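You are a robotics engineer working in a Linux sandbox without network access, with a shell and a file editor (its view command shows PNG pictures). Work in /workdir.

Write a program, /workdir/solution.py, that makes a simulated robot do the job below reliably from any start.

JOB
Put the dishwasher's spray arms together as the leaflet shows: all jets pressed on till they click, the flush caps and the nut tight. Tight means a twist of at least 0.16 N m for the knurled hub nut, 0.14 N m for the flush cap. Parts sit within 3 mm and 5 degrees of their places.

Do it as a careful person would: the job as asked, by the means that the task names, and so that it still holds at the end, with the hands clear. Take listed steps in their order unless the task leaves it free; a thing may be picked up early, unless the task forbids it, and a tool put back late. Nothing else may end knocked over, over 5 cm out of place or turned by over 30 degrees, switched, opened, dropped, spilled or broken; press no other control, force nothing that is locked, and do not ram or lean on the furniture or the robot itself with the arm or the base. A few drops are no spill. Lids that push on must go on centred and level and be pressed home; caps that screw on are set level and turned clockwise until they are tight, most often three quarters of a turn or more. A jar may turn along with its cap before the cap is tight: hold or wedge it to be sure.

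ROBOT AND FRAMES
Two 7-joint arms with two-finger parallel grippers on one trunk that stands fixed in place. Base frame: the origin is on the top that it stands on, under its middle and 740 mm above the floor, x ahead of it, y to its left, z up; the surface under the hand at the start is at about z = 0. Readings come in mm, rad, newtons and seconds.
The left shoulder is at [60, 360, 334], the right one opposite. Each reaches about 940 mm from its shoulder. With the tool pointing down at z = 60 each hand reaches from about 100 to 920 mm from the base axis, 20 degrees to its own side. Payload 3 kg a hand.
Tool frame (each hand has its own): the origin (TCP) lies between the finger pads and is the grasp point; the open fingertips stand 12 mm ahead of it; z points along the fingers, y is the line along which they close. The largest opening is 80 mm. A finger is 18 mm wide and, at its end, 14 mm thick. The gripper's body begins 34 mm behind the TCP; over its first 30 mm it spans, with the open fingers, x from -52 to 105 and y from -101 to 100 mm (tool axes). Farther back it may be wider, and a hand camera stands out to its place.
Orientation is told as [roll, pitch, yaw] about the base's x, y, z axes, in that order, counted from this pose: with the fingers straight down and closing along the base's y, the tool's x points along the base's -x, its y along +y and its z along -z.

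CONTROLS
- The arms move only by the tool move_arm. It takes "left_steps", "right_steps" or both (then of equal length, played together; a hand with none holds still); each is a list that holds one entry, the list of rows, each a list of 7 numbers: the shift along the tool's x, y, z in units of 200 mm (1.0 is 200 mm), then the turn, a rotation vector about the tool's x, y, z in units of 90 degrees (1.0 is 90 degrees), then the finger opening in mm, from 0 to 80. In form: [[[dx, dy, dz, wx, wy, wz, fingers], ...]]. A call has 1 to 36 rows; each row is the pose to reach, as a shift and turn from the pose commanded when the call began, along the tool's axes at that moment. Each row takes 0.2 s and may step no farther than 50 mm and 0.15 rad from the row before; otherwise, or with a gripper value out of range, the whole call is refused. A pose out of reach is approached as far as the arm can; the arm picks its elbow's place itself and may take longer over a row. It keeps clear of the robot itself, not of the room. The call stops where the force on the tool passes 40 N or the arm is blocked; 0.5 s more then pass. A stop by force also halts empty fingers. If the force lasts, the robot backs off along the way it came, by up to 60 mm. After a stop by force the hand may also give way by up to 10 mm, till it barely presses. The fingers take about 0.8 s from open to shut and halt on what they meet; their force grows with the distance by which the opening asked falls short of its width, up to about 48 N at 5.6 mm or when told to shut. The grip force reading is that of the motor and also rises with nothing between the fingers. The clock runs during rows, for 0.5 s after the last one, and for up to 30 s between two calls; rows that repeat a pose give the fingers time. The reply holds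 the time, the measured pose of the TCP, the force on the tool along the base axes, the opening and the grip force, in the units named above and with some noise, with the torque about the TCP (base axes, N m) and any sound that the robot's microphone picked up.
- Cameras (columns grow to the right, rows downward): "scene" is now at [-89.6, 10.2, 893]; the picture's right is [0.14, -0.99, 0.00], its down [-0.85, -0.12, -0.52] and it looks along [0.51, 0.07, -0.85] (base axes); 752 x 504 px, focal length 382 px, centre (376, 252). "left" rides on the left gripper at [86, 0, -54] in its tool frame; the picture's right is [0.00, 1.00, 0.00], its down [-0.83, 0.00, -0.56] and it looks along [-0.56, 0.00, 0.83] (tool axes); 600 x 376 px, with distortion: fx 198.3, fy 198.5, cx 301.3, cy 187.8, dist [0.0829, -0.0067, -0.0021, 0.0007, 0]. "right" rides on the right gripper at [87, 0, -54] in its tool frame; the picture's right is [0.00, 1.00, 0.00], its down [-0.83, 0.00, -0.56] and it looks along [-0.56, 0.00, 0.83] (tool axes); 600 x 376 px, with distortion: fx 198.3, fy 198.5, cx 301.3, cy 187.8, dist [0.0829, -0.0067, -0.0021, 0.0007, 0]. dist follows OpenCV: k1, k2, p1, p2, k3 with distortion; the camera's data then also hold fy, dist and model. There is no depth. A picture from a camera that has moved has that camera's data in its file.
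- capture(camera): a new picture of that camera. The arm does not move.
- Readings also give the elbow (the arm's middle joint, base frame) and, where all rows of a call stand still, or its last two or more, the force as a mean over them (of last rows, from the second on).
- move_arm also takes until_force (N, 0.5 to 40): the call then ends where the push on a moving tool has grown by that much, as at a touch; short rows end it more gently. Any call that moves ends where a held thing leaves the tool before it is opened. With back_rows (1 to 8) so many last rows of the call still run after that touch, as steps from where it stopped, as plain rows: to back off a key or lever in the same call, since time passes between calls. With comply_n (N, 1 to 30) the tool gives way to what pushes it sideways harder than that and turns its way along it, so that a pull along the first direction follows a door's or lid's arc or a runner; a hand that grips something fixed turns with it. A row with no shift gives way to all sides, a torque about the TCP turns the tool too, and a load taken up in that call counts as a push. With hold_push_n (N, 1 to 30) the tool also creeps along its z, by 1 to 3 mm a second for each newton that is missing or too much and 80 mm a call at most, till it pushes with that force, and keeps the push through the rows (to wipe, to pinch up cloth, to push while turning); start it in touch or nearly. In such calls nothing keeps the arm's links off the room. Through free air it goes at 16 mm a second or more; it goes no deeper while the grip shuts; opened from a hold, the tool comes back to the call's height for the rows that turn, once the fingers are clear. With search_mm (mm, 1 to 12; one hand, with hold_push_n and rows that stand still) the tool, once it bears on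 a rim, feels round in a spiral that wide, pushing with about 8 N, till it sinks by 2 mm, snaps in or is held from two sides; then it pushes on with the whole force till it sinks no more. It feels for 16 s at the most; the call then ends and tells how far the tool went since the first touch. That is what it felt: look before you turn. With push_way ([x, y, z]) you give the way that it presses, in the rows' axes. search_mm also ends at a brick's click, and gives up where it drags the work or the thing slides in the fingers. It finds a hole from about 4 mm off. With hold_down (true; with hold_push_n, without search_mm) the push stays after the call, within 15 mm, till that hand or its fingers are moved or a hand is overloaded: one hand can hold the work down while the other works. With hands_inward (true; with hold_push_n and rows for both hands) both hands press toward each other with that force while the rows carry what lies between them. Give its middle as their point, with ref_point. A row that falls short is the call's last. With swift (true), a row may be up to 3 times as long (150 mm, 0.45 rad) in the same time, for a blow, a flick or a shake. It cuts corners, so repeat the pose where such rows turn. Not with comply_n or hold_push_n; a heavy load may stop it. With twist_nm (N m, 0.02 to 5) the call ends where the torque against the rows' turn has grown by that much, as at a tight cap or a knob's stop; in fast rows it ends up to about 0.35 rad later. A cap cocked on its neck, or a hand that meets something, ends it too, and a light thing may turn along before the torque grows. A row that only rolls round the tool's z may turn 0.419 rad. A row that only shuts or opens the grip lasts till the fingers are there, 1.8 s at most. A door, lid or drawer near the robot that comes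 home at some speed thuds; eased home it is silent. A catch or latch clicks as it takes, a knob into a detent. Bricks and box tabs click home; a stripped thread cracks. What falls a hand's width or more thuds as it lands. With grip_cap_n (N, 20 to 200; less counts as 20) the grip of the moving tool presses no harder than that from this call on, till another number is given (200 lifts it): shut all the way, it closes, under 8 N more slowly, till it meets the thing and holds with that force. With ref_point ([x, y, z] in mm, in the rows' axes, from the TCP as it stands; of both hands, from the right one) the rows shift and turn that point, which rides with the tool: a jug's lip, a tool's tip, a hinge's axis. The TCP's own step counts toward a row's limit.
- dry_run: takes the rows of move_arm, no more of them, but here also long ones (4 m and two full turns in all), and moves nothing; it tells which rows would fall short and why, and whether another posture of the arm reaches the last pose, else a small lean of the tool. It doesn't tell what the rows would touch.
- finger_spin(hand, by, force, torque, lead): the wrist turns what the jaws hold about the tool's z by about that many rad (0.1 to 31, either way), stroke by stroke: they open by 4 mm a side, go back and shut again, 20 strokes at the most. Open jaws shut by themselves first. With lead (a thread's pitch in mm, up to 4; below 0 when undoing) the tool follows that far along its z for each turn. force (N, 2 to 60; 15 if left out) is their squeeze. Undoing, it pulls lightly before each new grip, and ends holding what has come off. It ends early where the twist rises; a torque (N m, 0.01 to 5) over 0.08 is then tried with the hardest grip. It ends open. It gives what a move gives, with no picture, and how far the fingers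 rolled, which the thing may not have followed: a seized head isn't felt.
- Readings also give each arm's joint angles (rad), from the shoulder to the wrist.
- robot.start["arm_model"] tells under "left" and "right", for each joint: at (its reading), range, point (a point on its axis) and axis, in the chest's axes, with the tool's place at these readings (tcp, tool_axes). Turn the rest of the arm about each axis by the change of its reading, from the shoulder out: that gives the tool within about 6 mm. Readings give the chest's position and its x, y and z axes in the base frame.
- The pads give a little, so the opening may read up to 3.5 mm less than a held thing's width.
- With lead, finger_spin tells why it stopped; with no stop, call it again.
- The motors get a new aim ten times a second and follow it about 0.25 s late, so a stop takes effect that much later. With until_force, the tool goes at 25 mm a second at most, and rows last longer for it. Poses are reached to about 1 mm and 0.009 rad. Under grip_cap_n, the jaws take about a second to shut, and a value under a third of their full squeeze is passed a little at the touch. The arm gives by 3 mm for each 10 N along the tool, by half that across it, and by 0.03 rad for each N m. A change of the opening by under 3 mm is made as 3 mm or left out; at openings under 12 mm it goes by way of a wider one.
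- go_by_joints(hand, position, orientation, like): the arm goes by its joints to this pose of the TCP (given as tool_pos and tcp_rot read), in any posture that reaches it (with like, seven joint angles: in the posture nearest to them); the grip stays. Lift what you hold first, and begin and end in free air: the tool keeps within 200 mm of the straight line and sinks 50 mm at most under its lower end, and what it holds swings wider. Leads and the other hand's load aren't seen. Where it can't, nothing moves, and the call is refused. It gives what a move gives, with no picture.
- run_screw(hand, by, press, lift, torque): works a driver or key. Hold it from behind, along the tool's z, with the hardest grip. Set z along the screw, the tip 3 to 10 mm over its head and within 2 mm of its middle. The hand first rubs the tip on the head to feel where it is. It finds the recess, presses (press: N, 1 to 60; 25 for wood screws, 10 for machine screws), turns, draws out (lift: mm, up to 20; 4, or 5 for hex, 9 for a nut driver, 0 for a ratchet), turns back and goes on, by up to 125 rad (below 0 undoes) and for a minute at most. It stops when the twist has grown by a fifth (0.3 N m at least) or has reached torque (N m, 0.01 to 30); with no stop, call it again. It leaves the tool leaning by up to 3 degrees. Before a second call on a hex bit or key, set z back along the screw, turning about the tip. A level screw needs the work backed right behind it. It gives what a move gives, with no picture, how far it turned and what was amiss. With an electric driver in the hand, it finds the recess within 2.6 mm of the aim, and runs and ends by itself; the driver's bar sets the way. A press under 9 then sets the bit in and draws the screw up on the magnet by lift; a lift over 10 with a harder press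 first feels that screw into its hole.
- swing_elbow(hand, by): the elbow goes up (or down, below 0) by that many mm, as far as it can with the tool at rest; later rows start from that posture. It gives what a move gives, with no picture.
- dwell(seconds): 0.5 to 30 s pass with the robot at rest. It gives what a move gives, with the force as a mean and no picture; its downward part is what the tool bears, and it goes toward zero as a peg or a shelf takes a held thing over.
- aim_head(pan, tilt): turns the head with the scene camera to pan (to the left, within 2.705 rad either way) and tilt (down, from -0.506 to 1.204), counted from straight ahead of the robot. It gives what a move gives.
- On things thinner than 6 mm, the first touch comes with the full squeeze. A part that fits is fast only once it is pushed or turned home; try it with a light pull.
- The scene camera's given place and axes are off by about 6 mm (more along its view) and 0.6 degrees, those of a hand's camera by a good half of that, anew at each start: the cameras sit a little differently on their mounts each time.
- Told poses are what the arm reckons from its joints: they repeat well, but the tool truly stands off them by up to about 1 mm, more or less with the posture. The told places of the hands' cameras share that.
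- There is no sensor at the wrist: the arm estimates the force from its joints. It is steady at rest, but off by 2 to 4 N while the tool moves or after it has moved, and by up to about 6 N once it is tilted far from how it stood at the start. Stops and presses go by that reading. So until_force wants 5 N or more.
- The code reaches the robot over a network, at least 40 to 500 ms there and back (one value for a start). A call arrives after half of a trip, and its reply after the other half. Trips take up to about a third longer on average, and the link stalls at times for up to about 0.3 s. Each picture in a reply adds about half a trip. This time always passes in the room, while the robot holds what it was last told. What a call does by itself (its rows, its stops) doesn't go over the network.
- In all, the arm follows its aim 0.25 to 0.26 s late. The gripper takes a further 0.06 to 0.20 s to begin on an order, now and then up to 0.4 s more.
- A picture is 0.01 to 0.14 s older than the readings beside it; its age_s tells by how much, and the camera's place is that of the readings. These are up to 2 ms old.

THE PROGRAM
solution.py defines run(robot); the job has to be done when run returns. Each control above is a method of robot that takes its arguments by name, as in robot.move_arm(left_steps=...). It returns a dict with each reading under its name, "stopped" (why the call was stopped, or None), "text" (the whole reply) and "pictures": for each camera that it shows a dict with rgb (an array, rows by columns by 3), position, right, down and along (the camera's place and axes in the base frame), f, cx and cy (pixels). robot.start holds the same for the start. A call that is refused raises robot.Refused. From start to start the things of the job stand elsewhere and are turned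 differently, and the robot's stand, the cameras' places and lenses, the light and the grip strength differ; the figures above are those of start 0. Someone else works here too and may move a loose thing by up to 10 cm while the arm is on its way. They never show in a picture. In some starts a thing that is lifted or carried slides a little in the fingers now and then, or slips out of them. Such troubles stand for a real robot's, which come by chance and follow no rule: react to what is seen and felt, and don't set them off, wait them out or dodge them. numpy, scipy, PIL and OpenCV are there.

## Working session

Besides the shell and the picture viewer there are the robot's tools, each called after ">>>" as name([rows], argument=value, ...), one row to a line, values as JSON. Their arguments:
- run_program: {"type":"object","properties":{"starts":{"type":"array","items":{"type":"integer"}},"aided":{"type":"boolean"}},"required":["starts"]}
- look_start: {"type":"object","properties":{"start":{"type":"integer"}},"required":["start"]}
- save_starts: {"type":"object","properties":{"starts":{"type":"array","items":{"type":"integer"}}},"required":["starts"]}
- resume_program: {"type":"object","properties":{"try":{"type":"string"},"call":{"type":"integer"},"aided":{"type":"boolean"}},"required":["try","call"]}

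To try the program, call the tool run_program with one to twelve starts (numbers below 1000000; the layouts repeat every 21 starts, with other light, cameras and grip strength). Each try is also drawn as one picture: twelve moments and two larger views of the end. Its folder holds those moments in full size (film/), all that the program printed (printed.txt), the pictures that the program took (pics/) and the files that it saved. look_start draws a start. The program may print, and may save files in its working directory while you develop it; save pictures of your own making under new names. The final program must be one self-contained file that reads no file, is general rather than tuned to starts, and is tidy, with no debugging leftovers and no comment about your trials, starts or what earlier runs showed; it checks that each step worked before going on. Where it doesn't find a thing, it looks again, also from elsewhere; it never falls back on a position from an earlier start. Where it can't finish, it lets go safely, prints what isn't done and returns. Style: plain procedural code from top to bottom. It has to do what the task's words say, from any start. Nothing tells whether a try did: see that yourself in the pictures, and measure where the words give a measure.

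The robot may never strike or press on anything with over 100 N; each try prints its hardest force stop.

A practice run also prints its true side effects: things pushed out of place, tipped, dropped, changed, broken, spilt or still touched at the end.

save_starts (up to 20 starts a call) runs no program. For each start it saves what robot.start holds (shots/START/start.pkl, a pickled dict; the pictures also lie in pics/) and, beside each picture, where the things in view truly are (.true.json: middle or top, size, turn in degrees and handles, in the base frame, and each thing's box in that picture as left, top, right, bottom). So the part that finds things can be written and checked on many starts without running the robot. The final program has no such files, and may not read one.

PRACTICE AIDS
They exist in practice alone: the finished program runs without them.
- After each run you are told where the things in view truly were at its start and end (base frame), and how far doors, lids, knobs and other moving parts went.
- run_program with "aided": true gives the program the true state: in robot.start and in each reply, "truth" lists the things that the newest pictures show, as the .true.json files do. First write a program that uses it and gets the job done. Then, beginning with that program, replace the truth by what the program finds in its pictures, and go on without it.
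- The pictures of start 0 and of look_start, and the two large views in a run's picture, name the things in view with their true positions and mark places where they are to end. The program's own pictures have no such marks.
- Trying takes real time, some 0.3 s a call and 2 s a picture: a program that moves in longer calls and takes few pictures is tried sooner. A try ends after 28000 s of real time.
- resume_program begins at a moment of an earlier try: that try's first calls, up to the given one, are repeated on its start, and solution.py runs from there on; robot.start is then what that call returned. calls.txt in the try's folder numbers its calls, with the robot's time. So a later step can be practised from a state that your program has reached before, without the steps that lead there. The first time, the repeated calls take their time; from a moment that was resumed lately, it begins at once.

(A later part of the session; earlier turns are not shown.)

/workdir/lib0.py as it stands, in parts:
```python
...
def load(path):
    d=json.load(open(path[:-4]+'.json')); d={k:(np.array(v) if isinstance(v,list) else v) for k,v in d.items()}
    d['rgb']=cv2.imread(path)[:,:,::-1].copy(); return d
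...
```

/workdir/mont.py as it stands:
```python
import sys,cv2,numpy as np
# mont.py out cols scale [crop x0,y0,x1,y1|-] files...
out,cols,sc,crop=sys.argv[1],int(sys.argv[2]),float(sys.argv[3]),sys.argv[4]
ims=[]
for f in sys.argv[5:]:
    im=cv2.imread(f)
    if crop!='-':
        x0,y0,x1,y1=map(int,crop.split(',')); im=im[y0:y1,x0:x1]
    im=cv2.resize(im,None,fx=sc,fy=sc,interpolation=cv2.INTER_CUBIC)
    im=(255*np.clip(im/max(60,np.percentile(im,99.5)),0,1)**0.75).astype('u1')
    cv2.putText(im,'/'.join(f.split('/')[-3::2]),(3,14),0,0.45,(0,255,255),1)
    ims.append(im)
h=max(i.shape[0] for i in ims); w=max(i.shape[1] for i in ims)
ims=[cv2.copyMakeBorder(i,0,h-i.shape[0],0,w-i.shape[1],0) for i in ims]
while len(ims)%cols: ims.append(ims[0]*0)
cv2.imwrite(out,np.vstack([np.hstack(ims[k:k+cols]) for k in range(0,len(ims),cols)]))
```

```bash
cd /workdir; cat > pr.sh <<'EOF'
#!/bin/bash
grep -vE '^(left_|right_|chest|head pan|t: |left joints|right joints)' "$1/printed.txt" | sed -E "s/'stopped in row [0-9]+ \([a-z]+ hand\)': '[^']*'//; s/; the commanded pose is now the measured one//g" | cut -c1-${2:-260}
EOF
chmod +x pr.sh; ./pr.sh runs/004_start0 | grep -v "^    blue wash jet \[\(338\|350\|396\|453\|519\)"; python3 mont.py v/a.png 4 2 200,150,400,350 $(ls runs/004_start0/pics/*left.png | sed -n 2,9p)
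```

```text
at jet         t=5.0 left p=[501.8, 448.4, 18.8] r=[0.002, -0.004, -0.002] F=[-1.2, -0.9, -0.4] T=[-0.02, -0.29, 0.04] w=36.0 gf=0.1 {}
shut           t=6.2 left p=[501.6, 448.4, 18.9] r=[0.002, -0.005, -0.002] F=[-1.2, -0.6, -0.3] T=[-0.05, -0.29, 0.0] w=19.6 gf=48.0 {}
over           t=13.4 left p=[477.8, 182.1, 44.9] r=[0.0, 0.002, -1.538] F=[-0.2, 0.6, -0.3] T=[-0.2, -0.25, -0.02] w=19.6 gf=48.0 {}
down           t=14.3 left p=[477.9, 181.7, 43.9] r=[0.0, 0.002, -1.538] F=[-1.8, 0.8, -0.7] T=[-0.13, -0.35, 0.03] w=19.6 gf=47.5 {}
down           t=15.0 left p=[477.9, 181.6, 42.9] r=[0.0, 0.002, -1.538] F=[-1.6, -0.2, -0.3] T=[-0.02, -0.34, 0.1] w=19.6 gf=48.2 {}
down           t=15.8 left p=[478.1, 181.7, 42.8] r=[0.002, 0.002, -1.538] F=[-0.9, -0.4, 0.4] T=[-0.01, -0.25, 0.12] w=19.6 gf=48.0 {}
down           t=16.5 left p=[478.1, 181.6, 41.4] r=[0.0, 0.002, -1.538] F=[-1.2, 0.6, 0.0] T=[-0.05, -0.27, -0.03] w=19.6 gf=47.9 {}
down           t=17.3 left p=[478.3, 181.7, 40.9] r=[0.002, 0.002, -1.538] F=[-1.7, 0.6, 2.1] T=[0.06, -0.35, -0.01] w=19.6 gf=48.0 {}
down           t=18.0 left p=[478.3, 181.7, 40.7] r=[0.002, 0.002, -1.538] F=[-2.2, 0.7, 3.5] T=[0.05, -0.34, 0.0] w=19.6 gf=48.4 {}
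down           t=18.8 left p=[478.5, 181.9, 40.3] r=[0.002, 0.002, -1.538] F=[-2.1, 1.5, 4.8] T=[0.04, -0.28, 0.03] w=19.6 gf=47.6 {}
down           t=19.6 left p=[478.8, 182.2, 39.2] r=[0.002, 0.002, -1.538] F=[-2.0, 1.3, 5.6] T=[-0.02, -0.28, 0.08] w=19.6 gf=48.0 {}
down           t=20.3 left p=[478.8, 182.1, 39.1] r=[0.002, 0.003, -1.536] F=[-1.9, 3.7, 8.1] T=[0.02, -0.28, 0.08] w=19.6 gf=48.3 {}
down           t=21.1 left p=[478.3, 182.4, 36.5] r=[0.002, 0.002, -1.538] F=[-0.5, 0.5, 3.8] T=[0.03, -0.28, 0.12] w=19.6 gf=47.7 {}
down           t=21.9 left p=[478.7, 182.2, 36.1] r=[0.002, 0.002, -1.536] F=[-1.9, 2.9, 6.5] T=[-0.06, -0.27, 0.14] w=19.6 gf=47.9 {}
down           t=22.6 left p=[478.7, 182.1, 36.0] r=[0.002, 0.002, -1.536] F=[-1.7, 4.2, 9.0] T=[-0.03, -0.27, 0.12] w=19.6 gf=48.4 {}
down           t=23.4 left p=[478.8, 182.3, 35.6] r=[0.004, 0.0, -1.538] F=[-1.8, 2.2, 10.5] T=[-0.02, -0.24, 0.11] w=19.6 gf=47.6 {}
down           t=24.1 left p=[478.8, 182.2, 35.6] r=[0.002, 0.002, -1.536] F=[-2.5, 4.4, 11.5] T=[0.01, -0.24, 0.11] w=19.6 gf=47.1 {}
down           t=24.9 left p=[478.8, 182.3, 35.5] r=[0.004, 0.0, -1.538] F=[-3.1, 2.7, 14.0] T=[-0.03, -0.25, 0.11] w=19.6 gf=48.2 {}
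down           t=25.6 left p=[478.8, 182.3, 35.5] r=[0.004, -0.002, -1.538] F=[-4.2, 3.2, 16.9] T=[-0.04, -0.24, 0.11] w=19.6 gf=48.2 {}
down           t=26.4 left p=[478.7, 182.4, 34.6] r=[0.002, 0.002, -1.536] F=[-4.7, 5.7, 17.5] T=[0.12, -0.08, 0.02] w=19.6 gf=48.2 {'heard': 'snap'}
down           t=27.2 left p=[478.6, 182.5, 34.6] r=[0.002, 0.002, -1.536] F=[-4.8, 5.2, 19.3] T=[0.13, -0.07, 0.08] w=19.6 gf=47.8 {}
down           t=27.9 left p=[478.4, 182.4, 33.8] r=[0.002, 0.002, -1.538] F=[-4.9, 5.6, 21.4] T=[0.08, -0.05, 0.09] w=19.2 gf=47.8 {}
down           t=28.7 left p=[478.4, 182.4, 33.7] r=[0.002, 0.002, -1.538] F=[-5.4, 5.7, 22.8] T=[0.14, -0.05, 0.11] w=19.2 gf=48.0 {}
    wash arm [482.0, 113.0, 34.0] -88.0 0 [0.0, 68.0]
    blue wash jet [479.0, 183.0, 29.0] 20.0 0 [20.0, 37.0]
open           t=30.1 left p=[478.8, 182.6, 33.6] r=[0.0, 0.0, -1.538] F=[-0.2, 0.0, 0.0] T=[0.02, -0.19, 0.05] w=36.4 gf=0.0 {}
    wash arm [482.0, 113.0, 34.0] -87.0 0 [0.0, 68.0]
    blue wash jet [479.0, 183.0, 29.0] 20.0 0 [20.0, 37.0]
at jet         t=36.1 left p=[453.1, 525.4, 18.9] r=[0.005, -0.002, 0.0] F=[-0.6, 0.0, 1.0] T=[-0.07, -0.23, 0.04] w=36.4 gf=0.1 {}
shut           t=37.3 left p=[452.9, 525.5, 18.8] r=[0.005, -0.002, 0.0] F=[-0.7, 0.0, 0.8] T=[-0.06, -0.24, 0.04] w=19.8 gf=47.9 {}
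over           t=43.8 left p=[477.2, 224.5, 46.0] r=[-0.002, -0.005, -1.531] F=[-0.8, -0.5, -0.3] T=[0.05, -0.24, 0.01] w=19.8 gf=48.3 {}
touch          t=45.5 left p=[477.2, 224.1, 40.2] r=[-0.002, -0.005, -1.531] F=[0.0, 0.5, 0.0] T=[-0.03, -0.09, 0.1] w=19.8 gf=47.8 {'stopped': "stopped in row 5 (left hand): the force on the tool changed by as much as was asked; the commanded pose now lies on
push           t=48.5 left p=[477.5, 223.6, 39.1] r=[-0.003, -0.003, -1.533] F=[-9.1, 3.6, 27.1] T=[-0.03, 0.18, 0.12] w=19.8 gf=47.9 {}
    wash arm [482.0, 113.0, 34.0] -87.0 0 [0.0, 68.0]
    blue wash jet [479.0, 183.0, 29.0] 20.0 0 [20.0, 37.0]
    blue wash jet [478.0, 224.0, 34.0] -174.0 4 [24.0, 43.0]
open           t=50.2 left p=[477.3, 223.5, 38.7] r=[-0.002, -0.005, -1.531] F=[-1.5, -0.3, -0.2] T=[-0.01, -0.21, 0.11] w=35.8 gf=0.0 {}
    wash arm [481.0, 113.0, 34.0] -87.0 0 [0.0, 68.0]
    blue wash jet [478.0, 183.0, 29.0] 20.0 0 [20.0, 37.0]
    blue wash jet [476.0, 225.0, 30.0] -171.0 0 [21.0, 38.0]
at jet         t=55.7 left p=[518.3, 370.3, 14.3] r=[-0.004, -0.008, 0.004] F=[-1.0, 1.1, -0.5] T=[-0.18, -0.12, 0.03] w=35.8 gf=0.1 {}
shut           t=57.0 left p=[518.3, 370.2, 14.2] r=[-0.003, -0.009, -0.005] F=[-0.7, 1.2, 0.1] T=[-0.18, -0.17, 0.05] w=19.8 gf=48.5 {}
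over           t=64.6 left p=[475.5, 267.4, 45.6] r=[-0.002, 0.002, -1.534] F=[-1.8, -1.3, -0.9] T=[0.11, -0.23, 0.03] w=19.8 gf=48.3 {}
search         t=68.4 left p=[475.0, 267.2, 33.8] r=[0.005, -0.002, -1.532] F=[-1.5, 0.1, 1.7] T=[0.0, -0.15, 0.02] w=19.8 gf=47.9 {'stopped': 'stopped in row 12 (left hand): it sank and bears again, or is held from two sides', 'the left tool went since the fi
the left tool went since the first touch: [-0.6, -0.3, -6.6]
heard: snap
stopped in row 12 (left hand): it sank and bears again, or is held from two sides
    wash arm [482.0, 113.0, 34.0] -88.0 0 [0.0, 68.0]
    blue wash jet [479.0, 183.0, 29.0] 20.0 0 [20.0, 37.0]
    blue wash jet [477.0, 225.0, 30.0] -171.0 0 [21.0, 38.0]
    blue wash jet [476.0, 267.0, 29.0] -93.0 0 [20.0, 37.0]
open           t=69.4 left p=[475.0, 267.1, 33.7] r=[0.005, -0.002, -1.532] F=[-1.4, -0.2, 0.7] T=[-0.04, -0.24, 0.0] w=35.8 gf=0.0 {}
    wash arm [482.0, 113.0, 34.0] -87.0 0 [0.0, 68.0]
    blue wash jet [478.0, 183.0, 29.0] 20.0 0 [20.0, 37.0]
    blue wash jet [476.0, 225.0, 30.0] -171.0 0 [21.0, 38.0]
    blue wash jet [474.0, 267.0, 29.0] -93.0 0 [20.0, 37.0]
```

View /workdir/v/a.png

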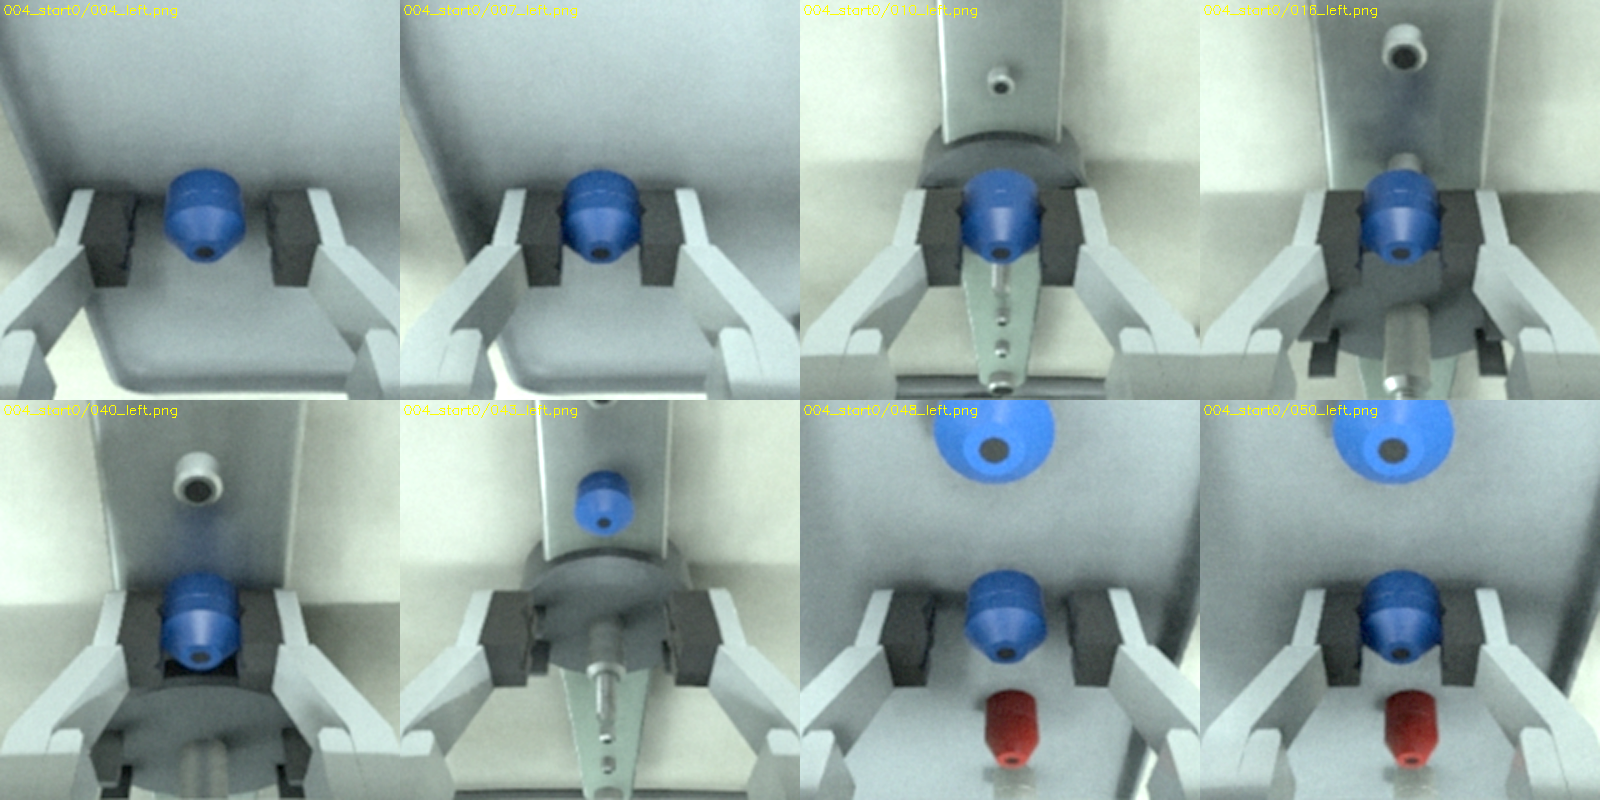

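```bash
cd /workdir; mkdir -p src; cat > src/10_base.py <<'EOF'
"""Assembles the dishwasher's spray arms in the order of the leaflet.

Lengths are in mm, angles in rad, places in the robot's base frame.
"""
import itertools

import cv2
import numpy as np
from scipy.ndimage import gaussian_filter1d, map_coordinates
from scipy.optimize import least_squares
from scipy.spatial.transform import Rotation

HANDS = ("left", "right")
SIDE = {"left": 1, "right": -1}
OTHER = {"left": "right", "right": "left"}
UP = np.array([0.0, 0.0, 1.0])
TOOL_DOWN = np.diag([-1.0, 1.0, -1.0])
TIP = 12.0

WASH_NIPPLES = (-154, -112, -70, 70, 112, 154)
NECKS = (-208, 208)
NIPPLE_TOP, NECK_TOP, BAR_TOP = 27.5, 28.5, 20.0
JET_HEIGHT = 17.0

state = {}


# ---------------------------------------------------------------- geometry

def unit(angle):
    return np.array([np.cos(angle), np.sin(angle), 0.0])


def at_height(point, z):
    return np.array([point[0], point[1], z], float)


def apart(a, b):
    return float(np.hypot(a[0] - b[0], a[1] - b[1]))


def wrap(angle, period=2 * np.pi):
    return (angle + period / 2) % period - period / 2


def attitude(yaw=0.0, pitch=0.0, roll=0.0):
    return Rotation.from_euler("xyz", [roll, pitch, yaw]).as_matrix() @ TOOL_DOWN


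def along_arm(arm, s, z=0.0):
    return at_height(arm, z) + s * unit(arm[2])


# ---------------------------------------------------------------- cameras

def camera(raw, correction):
    """A picture with its camera's pose, corrected for how the camera sits on its mount."""
    axes = np.array([raw["right"], raw["down"], raw["along"]], float)
    return {"raw": raw, "rgb": raw["rgb"].astype(np.float32),
            "at": np.asarray(raw["position"], float) + correction[:3] @ axes,
            "axes": Rotation.from_rotvec(correction[3:6] / 1000).as_matrix() @ axes,
            "lens": np.array([[raw["f"], 0, raw["cx"]], [0, raw.get("fy", raw["f"]), raw["cy"]], [0, 0, 1.0]]),
            "dist": np.asarray(raw.get("dist", np.zeros(5)), float),
            "seen": np.ones(raw["rgb"].shape[:2], np.float32)}


def project(pic, points):
    local = (np.asarray(points, float) - pic["at"]) @ pic["axes"].T
    depth = np.maximum(local[..., 2], 1e-3)
    x, y = local[..., 0] / depth, local[..., 1] / depth
    r2 = np.minimum(x * x + y * y, 6.0)
    k1, k2, p1, p2, k3 = pic["dist"]
    gain = 1 + r2 * (k1 + r2 * (k2 + r2 * k3))
    u = x * gain + 2 * p1 * x * y + p2 * (r2 + 2 * x * x)
    v = y * gain + p1 * (r2 + 2 * y * y) + 2 * p2 * x * y
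    lens = pic["lens"]
    return np.stack([lens[0, 0] * u + lens[0, 2], lens[1, 1] * v + lens[1, 2]], -1)


def to_height(pic, points, z):
    """Slides points along their lines of sight to the height z."""
    sight = np.asarray(points, float) - pic["at"]
    return pic["at"] + sight * ((z - pic["at"][2]) / sight[..., 2:])


def hide_gripper(pic, pos, rot, width):
    """Marks the fingers and the gripper's body as not seen."""
    seen = pic["seen"]
    for side in (-1, 1):
        for sections in (((13, 10, -2, 15), (-9, 10, -2, 15)), ((-7, 10, 6, 16), (-36, 12, 14, 32))):
            corners = [[x, side * (width / 2 + y), z] for z, half, *ys in sections for x in (-half, half) for y in ys]
            hull = cv2.convexHull(project(pic, pos + np.array(corners) @ rot.T).round().astype(np.int32))
            cv2.fillConvexPoly(seen, hull, 0)
    seen[int(project(pic, pos + rot @ [0, 0, -28])[1]):] = 0


def sample(pic, image, points):
    """The image's values at points in space; NaN where they are not seen."""
    uv = project(pic, points)
    where = [uv[..., 1], uv[..., 0]]
    values = map_coordinates(image, where, order=1, mode="nearest")
    return np.where(map_coordinates(pic["seen"], where, order=1) > 0.99, values, np.nan)


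def top_view(pic, centre, z, half, step):
    """The picture redrawn on the level plane at z: colours, where it is seen, and each pixel's place."""
    ticks = np.arange(-half, half + step / 2, step)
    places = np.stack(np.broadcast_arrays(centre[0] + ticks[:, None], centre[1] + ticks[None, :], float(z)), -1)
    uv = project(pic, places).astype(np.float32)
    rgb = cv2.remap(pic["rgb"], uv, None, cv2.INTER_LINEAR, borderMode=cv2.BORDER_REPLICATE)
    return rgb, cv2.remap(pic["seen"], uv, None, cv2.INTER_LINEAR) > 0.99, places


def ring_mean(image, step, inner, outer, sector=None):
    """The mean over a ring, or over one eighth of it, around every pixel."""
    ticks = np.arange(-int(outer / step + 1), int(outer / step + 1) + 1) * step
    x, y = np.meshgrid(ticks, ticks, indexing="ij")
    kernel = (np.hypot(x, y) >= inner) & (np.hypot(x, y) <= outer)
    if sector is not None:
        kernel &= np.abs(wrap(np.arctan2(y, x) - sector * np.pi / 4)) <= np.pi / 7
    return cv2.filter2D(image, -1, (kernel / kernel.sum()).astype(np.float32), borderType=cv2.BORDER_REPLICATE)


def peaks(score, places, least, spacing, most=40):
    """The places and values of the score's local maxima, best first."""
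    size = 2 * int(spacing) + 1
    rows, cols = np.nonzero((score >= cv2.dilate(score, np.ones((size, size), np.uint8))) & (score > least))
    order = np.argsort(-score[rows, cols])[:most]
    return [(places[rows[k], cols[k]].copy(), float(score[rows[k], cols[k]])) for k in order]


def centre_bore(pic, guess, radius):
    """The middle of a dark round bore near the guess, or None if there is no such bore."""
    image = pic["rgb"].max(2)
    rays = np.array([unit(a) for a in np.arange(32) * np.pi / 16])
    steps = np.arange(max(0.0, radius - 3), radius + 2.3, 0.05)
    centre = np.array(guess, float)
    for _ in range(3):
        profile = sample(pic, image, centre + rays[:, None] * steps[:, None])
        if np.isnan(profile).any():
            return None
        dark, bright = np.median(profile[:, 0]), np.percentile(profile.max(1), 15)
        lit = profile > (dark + bright) / 2
        found = lit.any(1)
        if bright < 1.15 * dark + 4 or found.sum() < 26:
            return None
        terms, edge = np.c_[rays[found, :2], np.ones(found.sum())], steps[lit.argmax(1)][found]
        fit = np.linalg.lstsq(terms, edge, rcond=None)[0]
        centre[:2] += fit[:2]
    round_enough = np.std(terms @ fit - edge) < 0.2 + 0.05 * radius
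    return centre if round_enough and abs(fit[2] - radius) < 0.9 + 0.05 * radius else None


def find_bores(pic, centre, z, half, radius):
    """All dark round bores of that radius on the plane at z, within half of the centre."""
    step = max(0.6, radius / 5)
    rgb, seen, places = top_view(pic, centre, z, half + radius + 3, step)
    light = np.log(rgb.max(2) + 8)
    rim = np.min([ring_mean(light, step, radius + 0.3, radius + 2.2, k) for k in range(8)], axis=0)
    score = (rim - ring_mean(light, step, 0, 0.65 * radius)) * seen
    bores = [centre_bore(pic, place, radius) for place, _ in peaks(score, places, 0.1, 2 * radius / step)]
    return [bore for bore in bores if bore is not None]


def outline(pic, foot, rings, image, sign, reach=2.5):
    """Fits the silhouette of an upright round part, given as (radius, height) rings over its foot.

    sign is 1 where the image brightens outward and -1 where it darkens. Returns the fitted foot
    and the share of the outline that was found.
    """
    rays = np.array([unit(a) for a in np.arange(72) * np.pi / 36])
    foot, share = np.array(foot, float), 0.0
    for width in (reach, max(1.5, reach / 2), 1.3):
        top = foot[2] + max(h for _, h in rings)
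        rims = np.array([to_height(pic, foot + h * UP + r * rays, top) for r, h in rings])
        rim = rims[np.argmax(np.sum(rims * rays, -1), 0), np.arange(len(rays))]
        steps = np.arange(-width - 1, width + 1.01, 0.1)
        profile = sample(pic, image, rim[:, None] + rays[:, None] * steps[:, None])
        slope = sign * gaussian_filter1d(np.nan_to_num(profile), 4, axis=1, order=1, mode="nearest")[:, 10:-10] * 10
        best = slope.argmax(1)
        good = ~np.isnan(profile).any(1) & (slope.max(1) > 0.04) & (best > 0) & (best < slope.shape[1] - 1)
        if good.sum() < 10:
            return foot, 0.0
        terms, edge = np.c_[rays[good, :2], np.ones(good.sum())], steps[10:-10][best[good]]
        fit = least_squares(lambda p: np.r_[terms @ p - edge, 0.6 * p[2]], np.zeros(3), loss="soft_l1", f_scale=0.15)
        foot[:2] += fit.x[:2]
        share = np.sum(np.abs(fit.fun[:-1]) < 0.6) / len(rays)
    return foot, share


def match_row(pic, marks, guess, reach, stretch=0.015):
    """Finds a bar by its bores. marks are (distance along the bar, height, radius).

    Returns its pose (x, y, heading) and the pairs of mark and seen place, or None.
    """
    half = reach + max(abs(s) for s, _, _ in marks) + 10
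    found = {kind: find_bores(pic, guess, kind[0], half, kind[1]) for kind in {mark[1:] for mark in marks}}
    pairs = [(k, bore) for k, mark in enumerate(marks) for bore in found[mark[1:]]
             if apart(bore, along_arm(guess, mark[0])) < reach + 0.5 * abs(mark[0]) * min(1, reach / 100)]
    index = np.array([k for k, _ in pairs], int)
    s = np.array([marks[k][0] for k in index], float)
    seen = np.array([complex(bore[0], bore[1]) for _, bore in pairs])
    best, best_rank = None, None
    for i, j in itertools.combinations(range(len(pairs)), 2):
        if s[i] == s[j]:
            continue
        axis = (seen[j] - seen[i]) / (s[j] - s[i])
        middle = seen[i] - s[i] * axis
        shift = abs(middle - complex(guess[0], guess[1]))
        if abs(abs(axis) - 1) > stretch + 0.8 / abs(s[j] - s[i]) or abs(wrap(np.angle(axis) - guess[2])) > np.pi / 2 or shift > reach:
            continue
        fits = np.abs(middle + s * axis - seen) < 1.2 + 25 * stretch
        rank = (len(set(index[fits])), -shift)
        if best is None or rank > best_rank:
            best, best_rank = fits, rank
    if best is None or best_rank[0] < 3:
        return None
    axis = np.sum((s[best] - s[best].mean()) * seen[best])
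    axis /= abs(axis)
    middle = np.mean(seen[best] - s[best] * axis)
    pose = np.array([middle.real, middle.imag, guess[2] + wrap(np.angle(axis) - guess[2])])
    return pose, [(marks[k], bore) for (k, bore), fit in zip(pairs, best) if fit]


def solve_mount(views, arm):
    """The camera's offset on its mount that best explains several views of the wash arm's bores."""
    def misfit(p):
        errors = [p[:3] / 60, p[3:6] / 100, p[9:] / 15]
        for pic, pairs in views:
            model = [along_arm(p[6:9], s, z + p[9]) for (s, z, _), _ in pairs]
            errors.append((project(camera_pose(pic, p), model) - project(pic, [bore for _, bore in pairs])).ravel())
        return np.concatenate(errors)

    fit = least_squares(misfit, np.r_[np.zeros(6), arm, 0.0], loss="soft_l1", f_scale=0.3, x_scale=[1] * 8 + [0.01, 1])
    return fit.x[:6], fit.x[6:9], fit.x[9], np.percentile(np.abs(fit.fun[7:]), 85)


def camera_pose(pic, correction):
    return dict(pic, at=pic["at"] + correction[:3] @ pic["axes"],
                axes=Rotation.from_rotvec(correction[3:6] / 1000).as_matrix() @ pic["axes"])
EOF
cat > t1.py <<'EOF'
exec(open('src/10_base.py').read())
import pickle,time
np.set_printoptions(suppress=True,precision=2,linewidth=160)
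log=pickle.load(open('runs/003_start0/log.pkl','rb'))
marks=[(s,NIPPLE_TOP,2.8) for s in WASH_NIPPLES]+[(s,NECK_TOP,7.9) for s in NECKS]
guess=np.array([486,110,np.radians(91)])
V={}
t=time.time()
for n,(h,r) in enumerate(log[:32]):
    pic=camera(r['pictures'][h],np.zeros(6))
    m=match_row(pic,marks,guess,22,0.08)
    if m: V[n]=(pic,m[1])
print({n:len(v[1]) for n,v in V.items()},(time.time()-t)/32)
for o in (0,16):
    for sub in (range(16),[0,3,4,6,9],[0,2,4,5,9],[1,3,6,7,8,11],[1,2,5,7,8,11,10],[1,3,6,11,10,15],[1,3,6,4,9,7,8]):
        c,a,dz,e=solve_mount([V[o+k] for k in sub if o+k in V],guess)
        # effect at the working view
        pic=camera(log[o+1][1]['pictures'][log[o][0]],c); p0=camera(log[o+1][1]['pictures'][log[o][0]],np.zeros(6))
        print(o,c,a[:2],round(np.degrees(a[2]),2),round(dz,2),round(e,2))
EOF
python3 t1.py
```

```text
{0: 6, 1: 5, 2: 4, 3: 6, 4: 6, 5: 4, 6: 4, 7: 4, 8: 8, 9: 6, 10: 8, 11: 8, 12: 6, 13: 8, 14: 8, 15: 6, 16: 6, 17: 5, 18: 4, 19: 4, 20: 6, 21: 4, 22: 6, 23: 8, 24: 4, 25: 6, 26: 7, 27: 8, 28: 6, 29: 8, 30: 8, 31: 6} 0.7943993434309959
0 [ 0.49 -0.4  -6.67  4.09 -3.01 -2.9 ] [481.59 112.2 ] 92.33 -0.8 0.23
0 [ 0.72 -0.19 -6.96  3.74 -2.1  -3.83] [481.47 112.21] 92.27 -0.44 0.17
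0 [ 0.68 -0.28 -6.88  4.92 -1.72 -4.42] [481.54 112.15] 92.25 -0.37 0.18
0 [ 0.58 -0.42 -6.77  4.1  -2.82 -2.38] [481.57 112.27] 92.35 -0.69 0.19
0 [ 0.63 -0.57 -6.34  4.84 -2.22 -4.72] [481.54 112.21] 92.22 -1.13 0.27
0 [ 0.64 -0.62 -6.35  4.04 -2.41 -3.02] [481.51 112.22] 92.31 -1.24 0.31
0 [ 0.62 -0.26 -6.92  3.79 -2.61 -3.51] [481.48 112.25] 92.29 -0.53 0.17
16 [-3.49 -0.35 -6.64 -4.42 -1.32  8.52] [481.44 113.34] 92.41 0.39 0.3
16 [-3.52  0.01 -7.13 -4.81 -1.37 10.83] [481.18 113.3 ] 92.53 0.73 0.31
16 [-2.86  0.03 -7.17 -6.22 -1.32  9.8 ] [481.18 113.98] 92.54 0.73 0.41
16 [-3.14  0.06 -6.91 -5.    0.73  4.38] [481.96 113.36] 92.14 0.8 0.25
16 [-2.6   0.45 -6.56 -8.51  0.67  7.08] [481.7  113.88] 92.33 0.46 0.37
16 [-3.12 -0.36 -6.41 -4.    0.8   6.77] [481.65 113.37] 92.28 0.29 0.22
16 [-3.58  0.05 -6.94 -5.49 -1.86  9.69] [481.26 113.3 ] 92.48 0.59 0.28
```

```bash
cd /workdir; cat > src/20_motion.py <<'EOF'


# ---------------------------------------------------------------- moving

def note(reply):
    state["reply"] = reply
    return reply


def tool(hand):
    """The hand's measured place and its angles (yaw, pitch, roll)."""
    return np.array(state["reply"][hand + "_tool_pos"], float), np.array(state["reply"][hand + "_tcp_rot"][::-1], float)


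def opening(hand):
    return state["reply"][hand + "_gripper_width"]


def push(hand):
    return state["reply"][hand + "_wrist_force"][2]


def send(robot, hand, rows, **options):
    """Plays rows of (shift, turn) in the tool's axes at the opening last asked for."""
    steps = [[*(np.asarray(shift) / 200).tolist(), *(np.asarray(turn) / (np.pi / 2)).tolist(), float(state[hand]["width"])]
             for shift, turn in rows]
    return note(robot.move_arm(**{hand + "_steps": [steps]}, **options))


def stay(robot, hand, count=1, **options):
    return send(robot, hand, [(np.zeros(3), np.zeros(3))] * count, **options)


def fingers(robot, hand, width, **options):
    state[hand]["width"] = width
    return stay(robot, hand, **options)


def follow(robot, hand, path, stride=45.0, **options):
    """Moves in straight lines through the poses (place, angles) of the path."""
    poses = [tool(hand)]
    for place, angles in path:
        (start, turned), place, angles = poses[-1], np.asarray(place, float), np.asarray(angles, float)
        count = max(1, int(np.ceil(max(np.linalg.norm(place - start) / stride, np.abs(angles - turned).sum() / 0.14))))
        poses += [(start + (place - start) * k / count, turned + (angles - turned) * k / count) for k in range(1, count + 1)]
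    for first in range(1, len(poses), 34):
        place, angles = tool(hand)
        axes = attitude(*angles)
        rows = [(axes.T @ (p - place), Rotation.from_matrix(axes.T @ attitude(*a)).as_rotvec()) for p, a in poses[first:first + 34]]
        reply = send(robot, hand, rows, **options)
        if reply["stopped"]:
            break
    return reply


def go(robot, hand, place, angles, **options):
    return follow(robot, hand, [(place, angles)], **options)


def settle(robot, hand, place, angles, within=0.4, tries=4):
    """Goes to a pose and corrects what the joints' friction leaves over."""
    for _ in range(tries):
        go(robot, hand, place, angles)
        error = tool(hand)[0] - place
        if np.hypot(error[0], error[1]) < within and abs(error[2]) < 2 * within:
            break


def look(robot, hand):
    """A new picture of the hand's camera."""
    pic = camera(robot.capture(camera=hand)["pictures"][hand], state[hand]["mount"])
    place, angles = tool(hand)
    hide_gripper(pic, place, attitude(*angles), opening(hand))
    return pic
EOF
cat > src/dbg.py <<'EOF'

KNOWN={'text','t','chest position','chest axes','head pan, tilt','pictures','truth'}
np.set_printoptions(suppress=True,precision=2,linewidth=200)
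def show(tag,h):
    r=state['reply']; extra={k:v for k,v in r.items() if k not in KNOWN and not k.startswith(('left','right','stopped in')) and v is not None}
    print(f"{tag:10s} t={r['t']} {h[0]} p={r[h+'_tool_pos']} r={r[h+'_tcp_rot']} F={r[h+'_wrist_force']} T={r[h+'_torque']} w={r[h+'_gripper_width']} gf={r[h+'_gripper_force']}",extra)
def truth(robot,h,names):
    r=robot.capture(camera=h)
    print('    ',' | '.join(f"{t['name']} {t['centre']} {t['yaw']} tilt {t['tilt']} {t['foot_top_z']}" for t in r.get('truth',[]) if any(n in t['name'] for n in names)))
    return r.get('truth',[])
def init0(robot):
    note(robot.start)
    state['left']={'width':80,'mount':np.array([0.55,-0.35,-6.8,4.0,-2.8,-3.2])}
    state['right']={'width':80,'mount':np.array([-3.4,-0.2,-6.7,-4.8,-1,8.3])}
MARKS=[(s,NIPPLE_TOP,2.8) for s in WASH_NIPPLES]+[(s,NECK_TOP,7.9) for s in NECKS]
def A(yaw=0,pitch=0,roll=0): return np.radians([yaw,pitch,roll])
def grey(pic): return np.log(pic['rgb'].mean(2)+8)
def xpick(robot,h,foot,rings,sign,tip,width,yaw=0,**kw):
    state[h]['width']=width
    p=tool(h)[0]
    follow(robot,h,[(at_height(p,110),tool(h)[1]),(at_height(foot,110),A(yaw)),(at_height(foot,foot[2]+80),A(yaw))])
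    pic=look(robot,h); f,sh=outline(pic,foot,rings,grey(pic),sign); print('outline',f,sh)
    settle(robot,h,f+(tip+TIP)*UP,A(yaw)); show('at',h)
    off=tool(h)[0]-f
    fingers(robot,h,0,**kw); show('shut',h); look(robot,h)
    go(robot,h,at_height(f,110),A(yaw)); look(robot,h)
    return off
def xarm(robot,h,s,yaw=0,z=100):
    arm=state.get('arm',np.array([481.5,113,np.radians(92.3)]))
    follow(robot,h,[(at_height(tool(h)[0],110),tool(h)[1]),(along_arm(arm,s,110),A(yaw)),(along_arm(arm,s,z),A(yaw))])
    m=match_row(look(robot,h),MARKS,arm,15); print('arm',m[0],np.degrees(m[0][2]),len(m[1])); state['arm']=m[0]
    return m[0]
EOF
cat src/10_base.py src/20_motion.py src/dbg.py > solution.py; cat >> solution.py <<'EOF'
def run(robot):
    init0(robot); h='right'
    go(robot,'left',[450,450,250],A())
    go(robot,h,[480,-200,200],A())
    off=xpick(robot,h,np.array([536.5,-263.1,4]),[(16,0),(16,6),(15,13),(14,14)],1,3,46)
    arm=xarm(robot,h,-208)
    n=along_arm(arm,-208,NECK_TOP)
    settle(robot,h,n+[0,off[1]*0,off[2]+3]+[off[0],0,0],A()); show('over',h); look(robot,h)
    for i in range(8):
        send(robot,h,[([0,0,1],np.zeros(3))]); show('down',h)
        if push(h)>6: break
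    truth(robot,h,['cap','wash arm'])
    for i in range(6):
        note(robot.finger_spin(hand=h,by=2.0,force=20,torque=0.2,lead=2.0)); show('spin',h)
        truth(robot,h,['cap','wash arm'])
        if state['reply']['stopped'] and 'twist' in state['reply']['stopped']: break
    print(state['reply']['text'])
    fingers(robot,h,50)
    go(robot,h,at_height(tool(h)[0],110),A())
    # seal
    off=xpick(robot,h,np.array([363.8,-265,12]),[(17.6,0),(17.6,4)],1,-0.5,50,grip_cap_n=20)
    arm=xarm(robot,h,0)
    settle(robot,h,at_height(arm,72)+[off[0],0,off[2]],A()); look(robot,h)
    settle(robot,h,at_height(arm,55)+[off[0],0,off[2]],A()); show('over',h); look(robot,h)
    go(robot,h,at_height(arm,29.5)+[off[0],0,off[2]],A(),stride=4,until_force=6); show('low',h)
    truth(robot,h,['seal','wash arm'])
    fingers(robot,h,48); go(robot,h,at_height(tool(h)[0],110),A()); truth(robot,h,['seal','wash arm'])
    # rinse arm
    off=xpick(robot,h,np.array([475,-186.4,4]),[(20,0),(20,18)],1,5,56,yaw=0.7,grip_cap_n=200)
    arm=xarm(robot,h,0,z=110)
    a=A(np.degrees(arm[2])-90)
    settle(robot,h,at_height(arm,72)+[off[0],0,off[2]],a); look(robot,h)
    settle(robot,h,at_height(arm,55)+[off[0],0,off[2]],a); show('over',h); look(robot,h)
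    go(robot,h,at_height(arm,29)+[off[0],0,off[2]],a,stride=4,until_force=6); show('low',h)
    truth(robot,h,['seal','arm'])
    fingers(robot,h,56); go(robot,h,at_height(tool(h)[0],110),A()); truth(robot,h,['seal','arm'])
    # washer
    off=xpick(robot,h,np.array([417.8,-264.3,12]),[(15,0),(15,4)],-1,-0.5,46,grip_cap_n=20)
    arm=xarm(robot,h,0)
    settle(robot,h,at_height(arm,72)+[off[0],0,off[2]],A()); look(robot,h)
    settle(robot,h,at_height(arm,56)+[off[0],0,off[2]],A()); show('over',h); look(robot,h)
    go(robot,h,at_height(arm,48)+[off[0],0,off[2]],A(),stride=2,until_force=6); show('low',h)
    truth(robot,h,['washer','arm'])
    fingers(robot,h,44); go(robot,h,at_height(tool(h)[0],110),A()); truth(robot,h,['seal','arm','washer'])
    # nut
    off=xpick(robot,h,np.array([475.9,-263.7,4]),[(16.6,0),(16.6,14)],1,3,48,grip_cap_n=200)
    arm=xarm(robot,h,0,z=110)
    settle(robot,h,at_height(arm,71)+[off[0],0,off[2]],A()); look(robot,h); show('over',h)
    for i in range(16):
        send(robot,h,[([0,0,1],np.zeros(3))]); show('down',h)
        if push(h)>6: break
    truth(robot,h,['nut','wash arm'])
    for i in range(12):
        note(robot.finger_spin(hand=h,by=3.0,force=20,torque=0.2,lead=2.0)); show('spin',h)
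        truth(robot,h,['nut','wash arm'])
        if state['reply']['stopped'] and 'twist' in state['reply']['stopped']: break
    print(state['reply']['text'])
    fingers(robot,h,50)
    go(robot,h,at_height(tool(h)[0],130),A()); truth(robot,h,['seal','arm','washer','nut'])
EOF
```

```text
(no output)
```

>>> run_program(starts=[0], aided=true)

```text
start 0: the program ran to its end; ended at 524 s after 163 calls; force stops 0; side effects: none; picture: runs/005_start0/film.png
truly, at the start (base frame, mm): wash arm middle [482.0, 114.0, 34.0], turned -88.0 degrees; hub seal middle [365.0, -265.0, 14.0], turned -89.0 degrees; rinse arm middle [476.0, -186.0, 15.0], turned -89.0 degrees; bearing washer middle [419.0, -264.0, 14.0], turned -89.0 degrees; knurled hub nut middle [477.0, -263.0, 11.0], turned -89.0 degrees; blue wash jet middle [338.0, 523.0, 13.0], turned -88.0 degrees; blue wash jet middle [350.0, 369.0, 9.0], turned 54.0 degrees; blue wash jet middle [396.0, 525.0, 13.0], turned -88.0 degrees; blue wash jet middle [502.0, 450.0, 13.0], turned 107.0 degrees; blue wash jet middle [453.0, 527.0, 13.0], turned -88.0 degrees; blue wash jet middle [519.0, 371.0, 9.0], turned -4.0 degrees; flush cap middle [537.0, -263.0, 11.0], turned -89.0 degrees; flush cap middle [595.0, -262.0, 11.0], turned -89.0 degrees; red rinse jet middle [510.0, 529.0, 13.0], turned -88.0 degrees; white rinse jet middle [584.0, 314.0, 9.0], turned 49.0 degrees; white rinse jet middle [568.0, 531.0, 13.0], turned -88.0 degrees
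truly, at the end (base frame, mm): wash arm middle [483.0, 108.0, 34.0], turned -88.0 degrees; rinse arm middle [483.0, 108.0, 43.0], turned -88.0 degrees; bearing washer middle [482.0, 109.0, 50.0], turned -89.0 degrees; knurled hub nut middle [483.0, 108.0, 60.0], turned 18.0 degrees; blue wash jet middle [338.0, 523.0, 13.0], turned -88.0 degrees; blue wash jet middle [350.0, 369.0, 9.0], turned 54.0 degrees; blue wash jet middle [396.0, 525.0, 13.0], turned -88.0 degrees; blue wash jet middle [502.0, 450.0, 13.0], turned 107.0 degrees; blue wash jet middle [453.0, 527.0, 13.0], turned -88.0 degrees; blue wash jet middle [519.0, 371.0, 9.0], turned -4.0 degrees; flush cap middle [489.0, -100.0, 27.0], turned -60.0 degrees; flush cap middle [596.0, -268.0, 11.0], turned -89.0 degrees; red rinse jet middle [510.0, 529.0, 13.0], turned -88.0 degrees; white rinse jet middle [584.0, 314.0, 9.0], turned 49.0 degrees; white rinse jet middle [568.0, 531.0, 13.0], turned -88.0 degrees; red rinse jet middle [347.0, 456.0, 13.0], turned 53.0 degrees
05, 0.17, -0.07] w=51.6 gf=0.0 {'fingers rolled': 3.002, 'strokes': 3}
     wash arm [482.0, 109.0, 34.0] -88.0 tilt 0 [0.0, 68.0] | knurled hub nut [482.0, 109.0, 62.0] -13.0 tilt 0 [55.0, 69.0]
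spin       t=445.3 r p=[482.6, 108.0, 68.1] r=[0.016, 0.014, -0.869] F=[1.1, -1.3, 1.0] T=[0.17, 0.15, -0.15] w=50.6 gf=0.1 {'fingers rolled': 3.002, 'strokes': 3}
     wash arm [482.0, 108.0, 34.0] -88.0 tilt 0 [0.0, 68.0] | knurled hub nut [482.0, 108.0, 62.0] 175.0 tilt 0 [55.0, 69.0]
spin       t=470.2 r p=[482.1, 108.5, 67.1] r=[0.024, 0.005, -0.733] F=[0.5, -1.4, 1.5] T=[0.18, 0.04, -0.13] w=50.8 gf=0.0 {'fingers rolled': 3.002, 'strokes': 3}
     wash arm [482.0, 108.0, 34.0] -88.0 tilt 0 [0.0, 68.0] | knurled hub nut [482.0, 108.0, 61.0] 3.0 tilt 0 [54.0, 68.0]
spin       t=495.7 r p=[482.6, 108.1, 66.2] r=[0.028, 0.007, -0.599] F=[-1.2, 0.4, 0.4] T=[0.06, -0.04, -0.18] w=50.8 gf=0.0 {'fingers rolled': 3.002, 'strokes': 3}
     wash arm [483.0, 108.0, 34.0] -88.0 tilt 0 [0.0, 68.0] | knurled hub nut [483.0, 108.0, 60.0] -169.0 tilt 0 [53.0, 67.0]
spin       t=521.4 r p=[482.2, 108.4, 65.4] r=[0.038, 0.005, -0.468] F=[0.3, 0.0, 1.4] T=[0.13, -0.07, -0.02] w=50.8 gf=0.1 {'fingers rolled': 3.002, 'strokes': 3}
     wash arm [483.0, 108.0, 34.0] -88.0 tilt 0 [0.0, 68.0] | knurled hub nut [483.0, 108.0, 60.0] 18.0 tilt 0 [53.0, 67.0]
t: 521.4
left_tool_pos: [450.2, 449.7, 250.0]
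left_tcp_rot: [0.0, 0.0, 0.0]
left_wrist_force: [-1.2, -0.4, -0.6]
left_mean force: [-1.18, -0.37, -0.53]
left_torque: [-0.03, -0.07, -0.03]
left_gripper_width: 80.0
left_gripper_force: 0.1
left_joint angles: [-0.18, -0.328, -0.047, 2.653, -0.021, 0.819, -0.211]
left_elbow: [36.0, 359.9, 660.1]
right_tool_pos: [482.2, 108.4, 65.4]
right_tcp_rot: [0.038, 0.005, -0.468]
right_wrist_force: [0.3, 0.0, 1.4]
right_mean force: [0.23, -0.11, 1.27]
right_torque: [0.13, -0.07, -0.02]
right_gripper_width: 50.8
right_gripper_force: 0.1
right_joint angles: [0.925, 0.63, -0.089, 1.92, 0.126, 0.562, 1.216]
right_elbow: [218.1, -163.0, 541.1]
chest position: [0.1, -0.1, 334.0]
chest axes: [[1.0, 0.0, 0.0], [0.0, 1.0, 0.0], [0.0, 0.0, 1.0]]
head pan, tilt: [0.145, 1.026]
fingers rolled: 3.002
strokes: 3
     wash arm [483.0, 108.0, 34.0] -88.0 tilt 0 [0.0, 68.0] | hub seal [483.0, 108.0, 30.0] -89.0 tilt 0 [28.0, 32.0] | rinse arm [483.0, 108.0, 43.0] -88.0 tilt 0 [32.0, 55.0] | bearing washer [482.0, 109.0, 50.0] -89.0 tilt 0 [48.0, 52.0] | knurled hub nut [483.0, 108.0, 60.0] 18.0 tilt 0 [53.0, 67.0]
```

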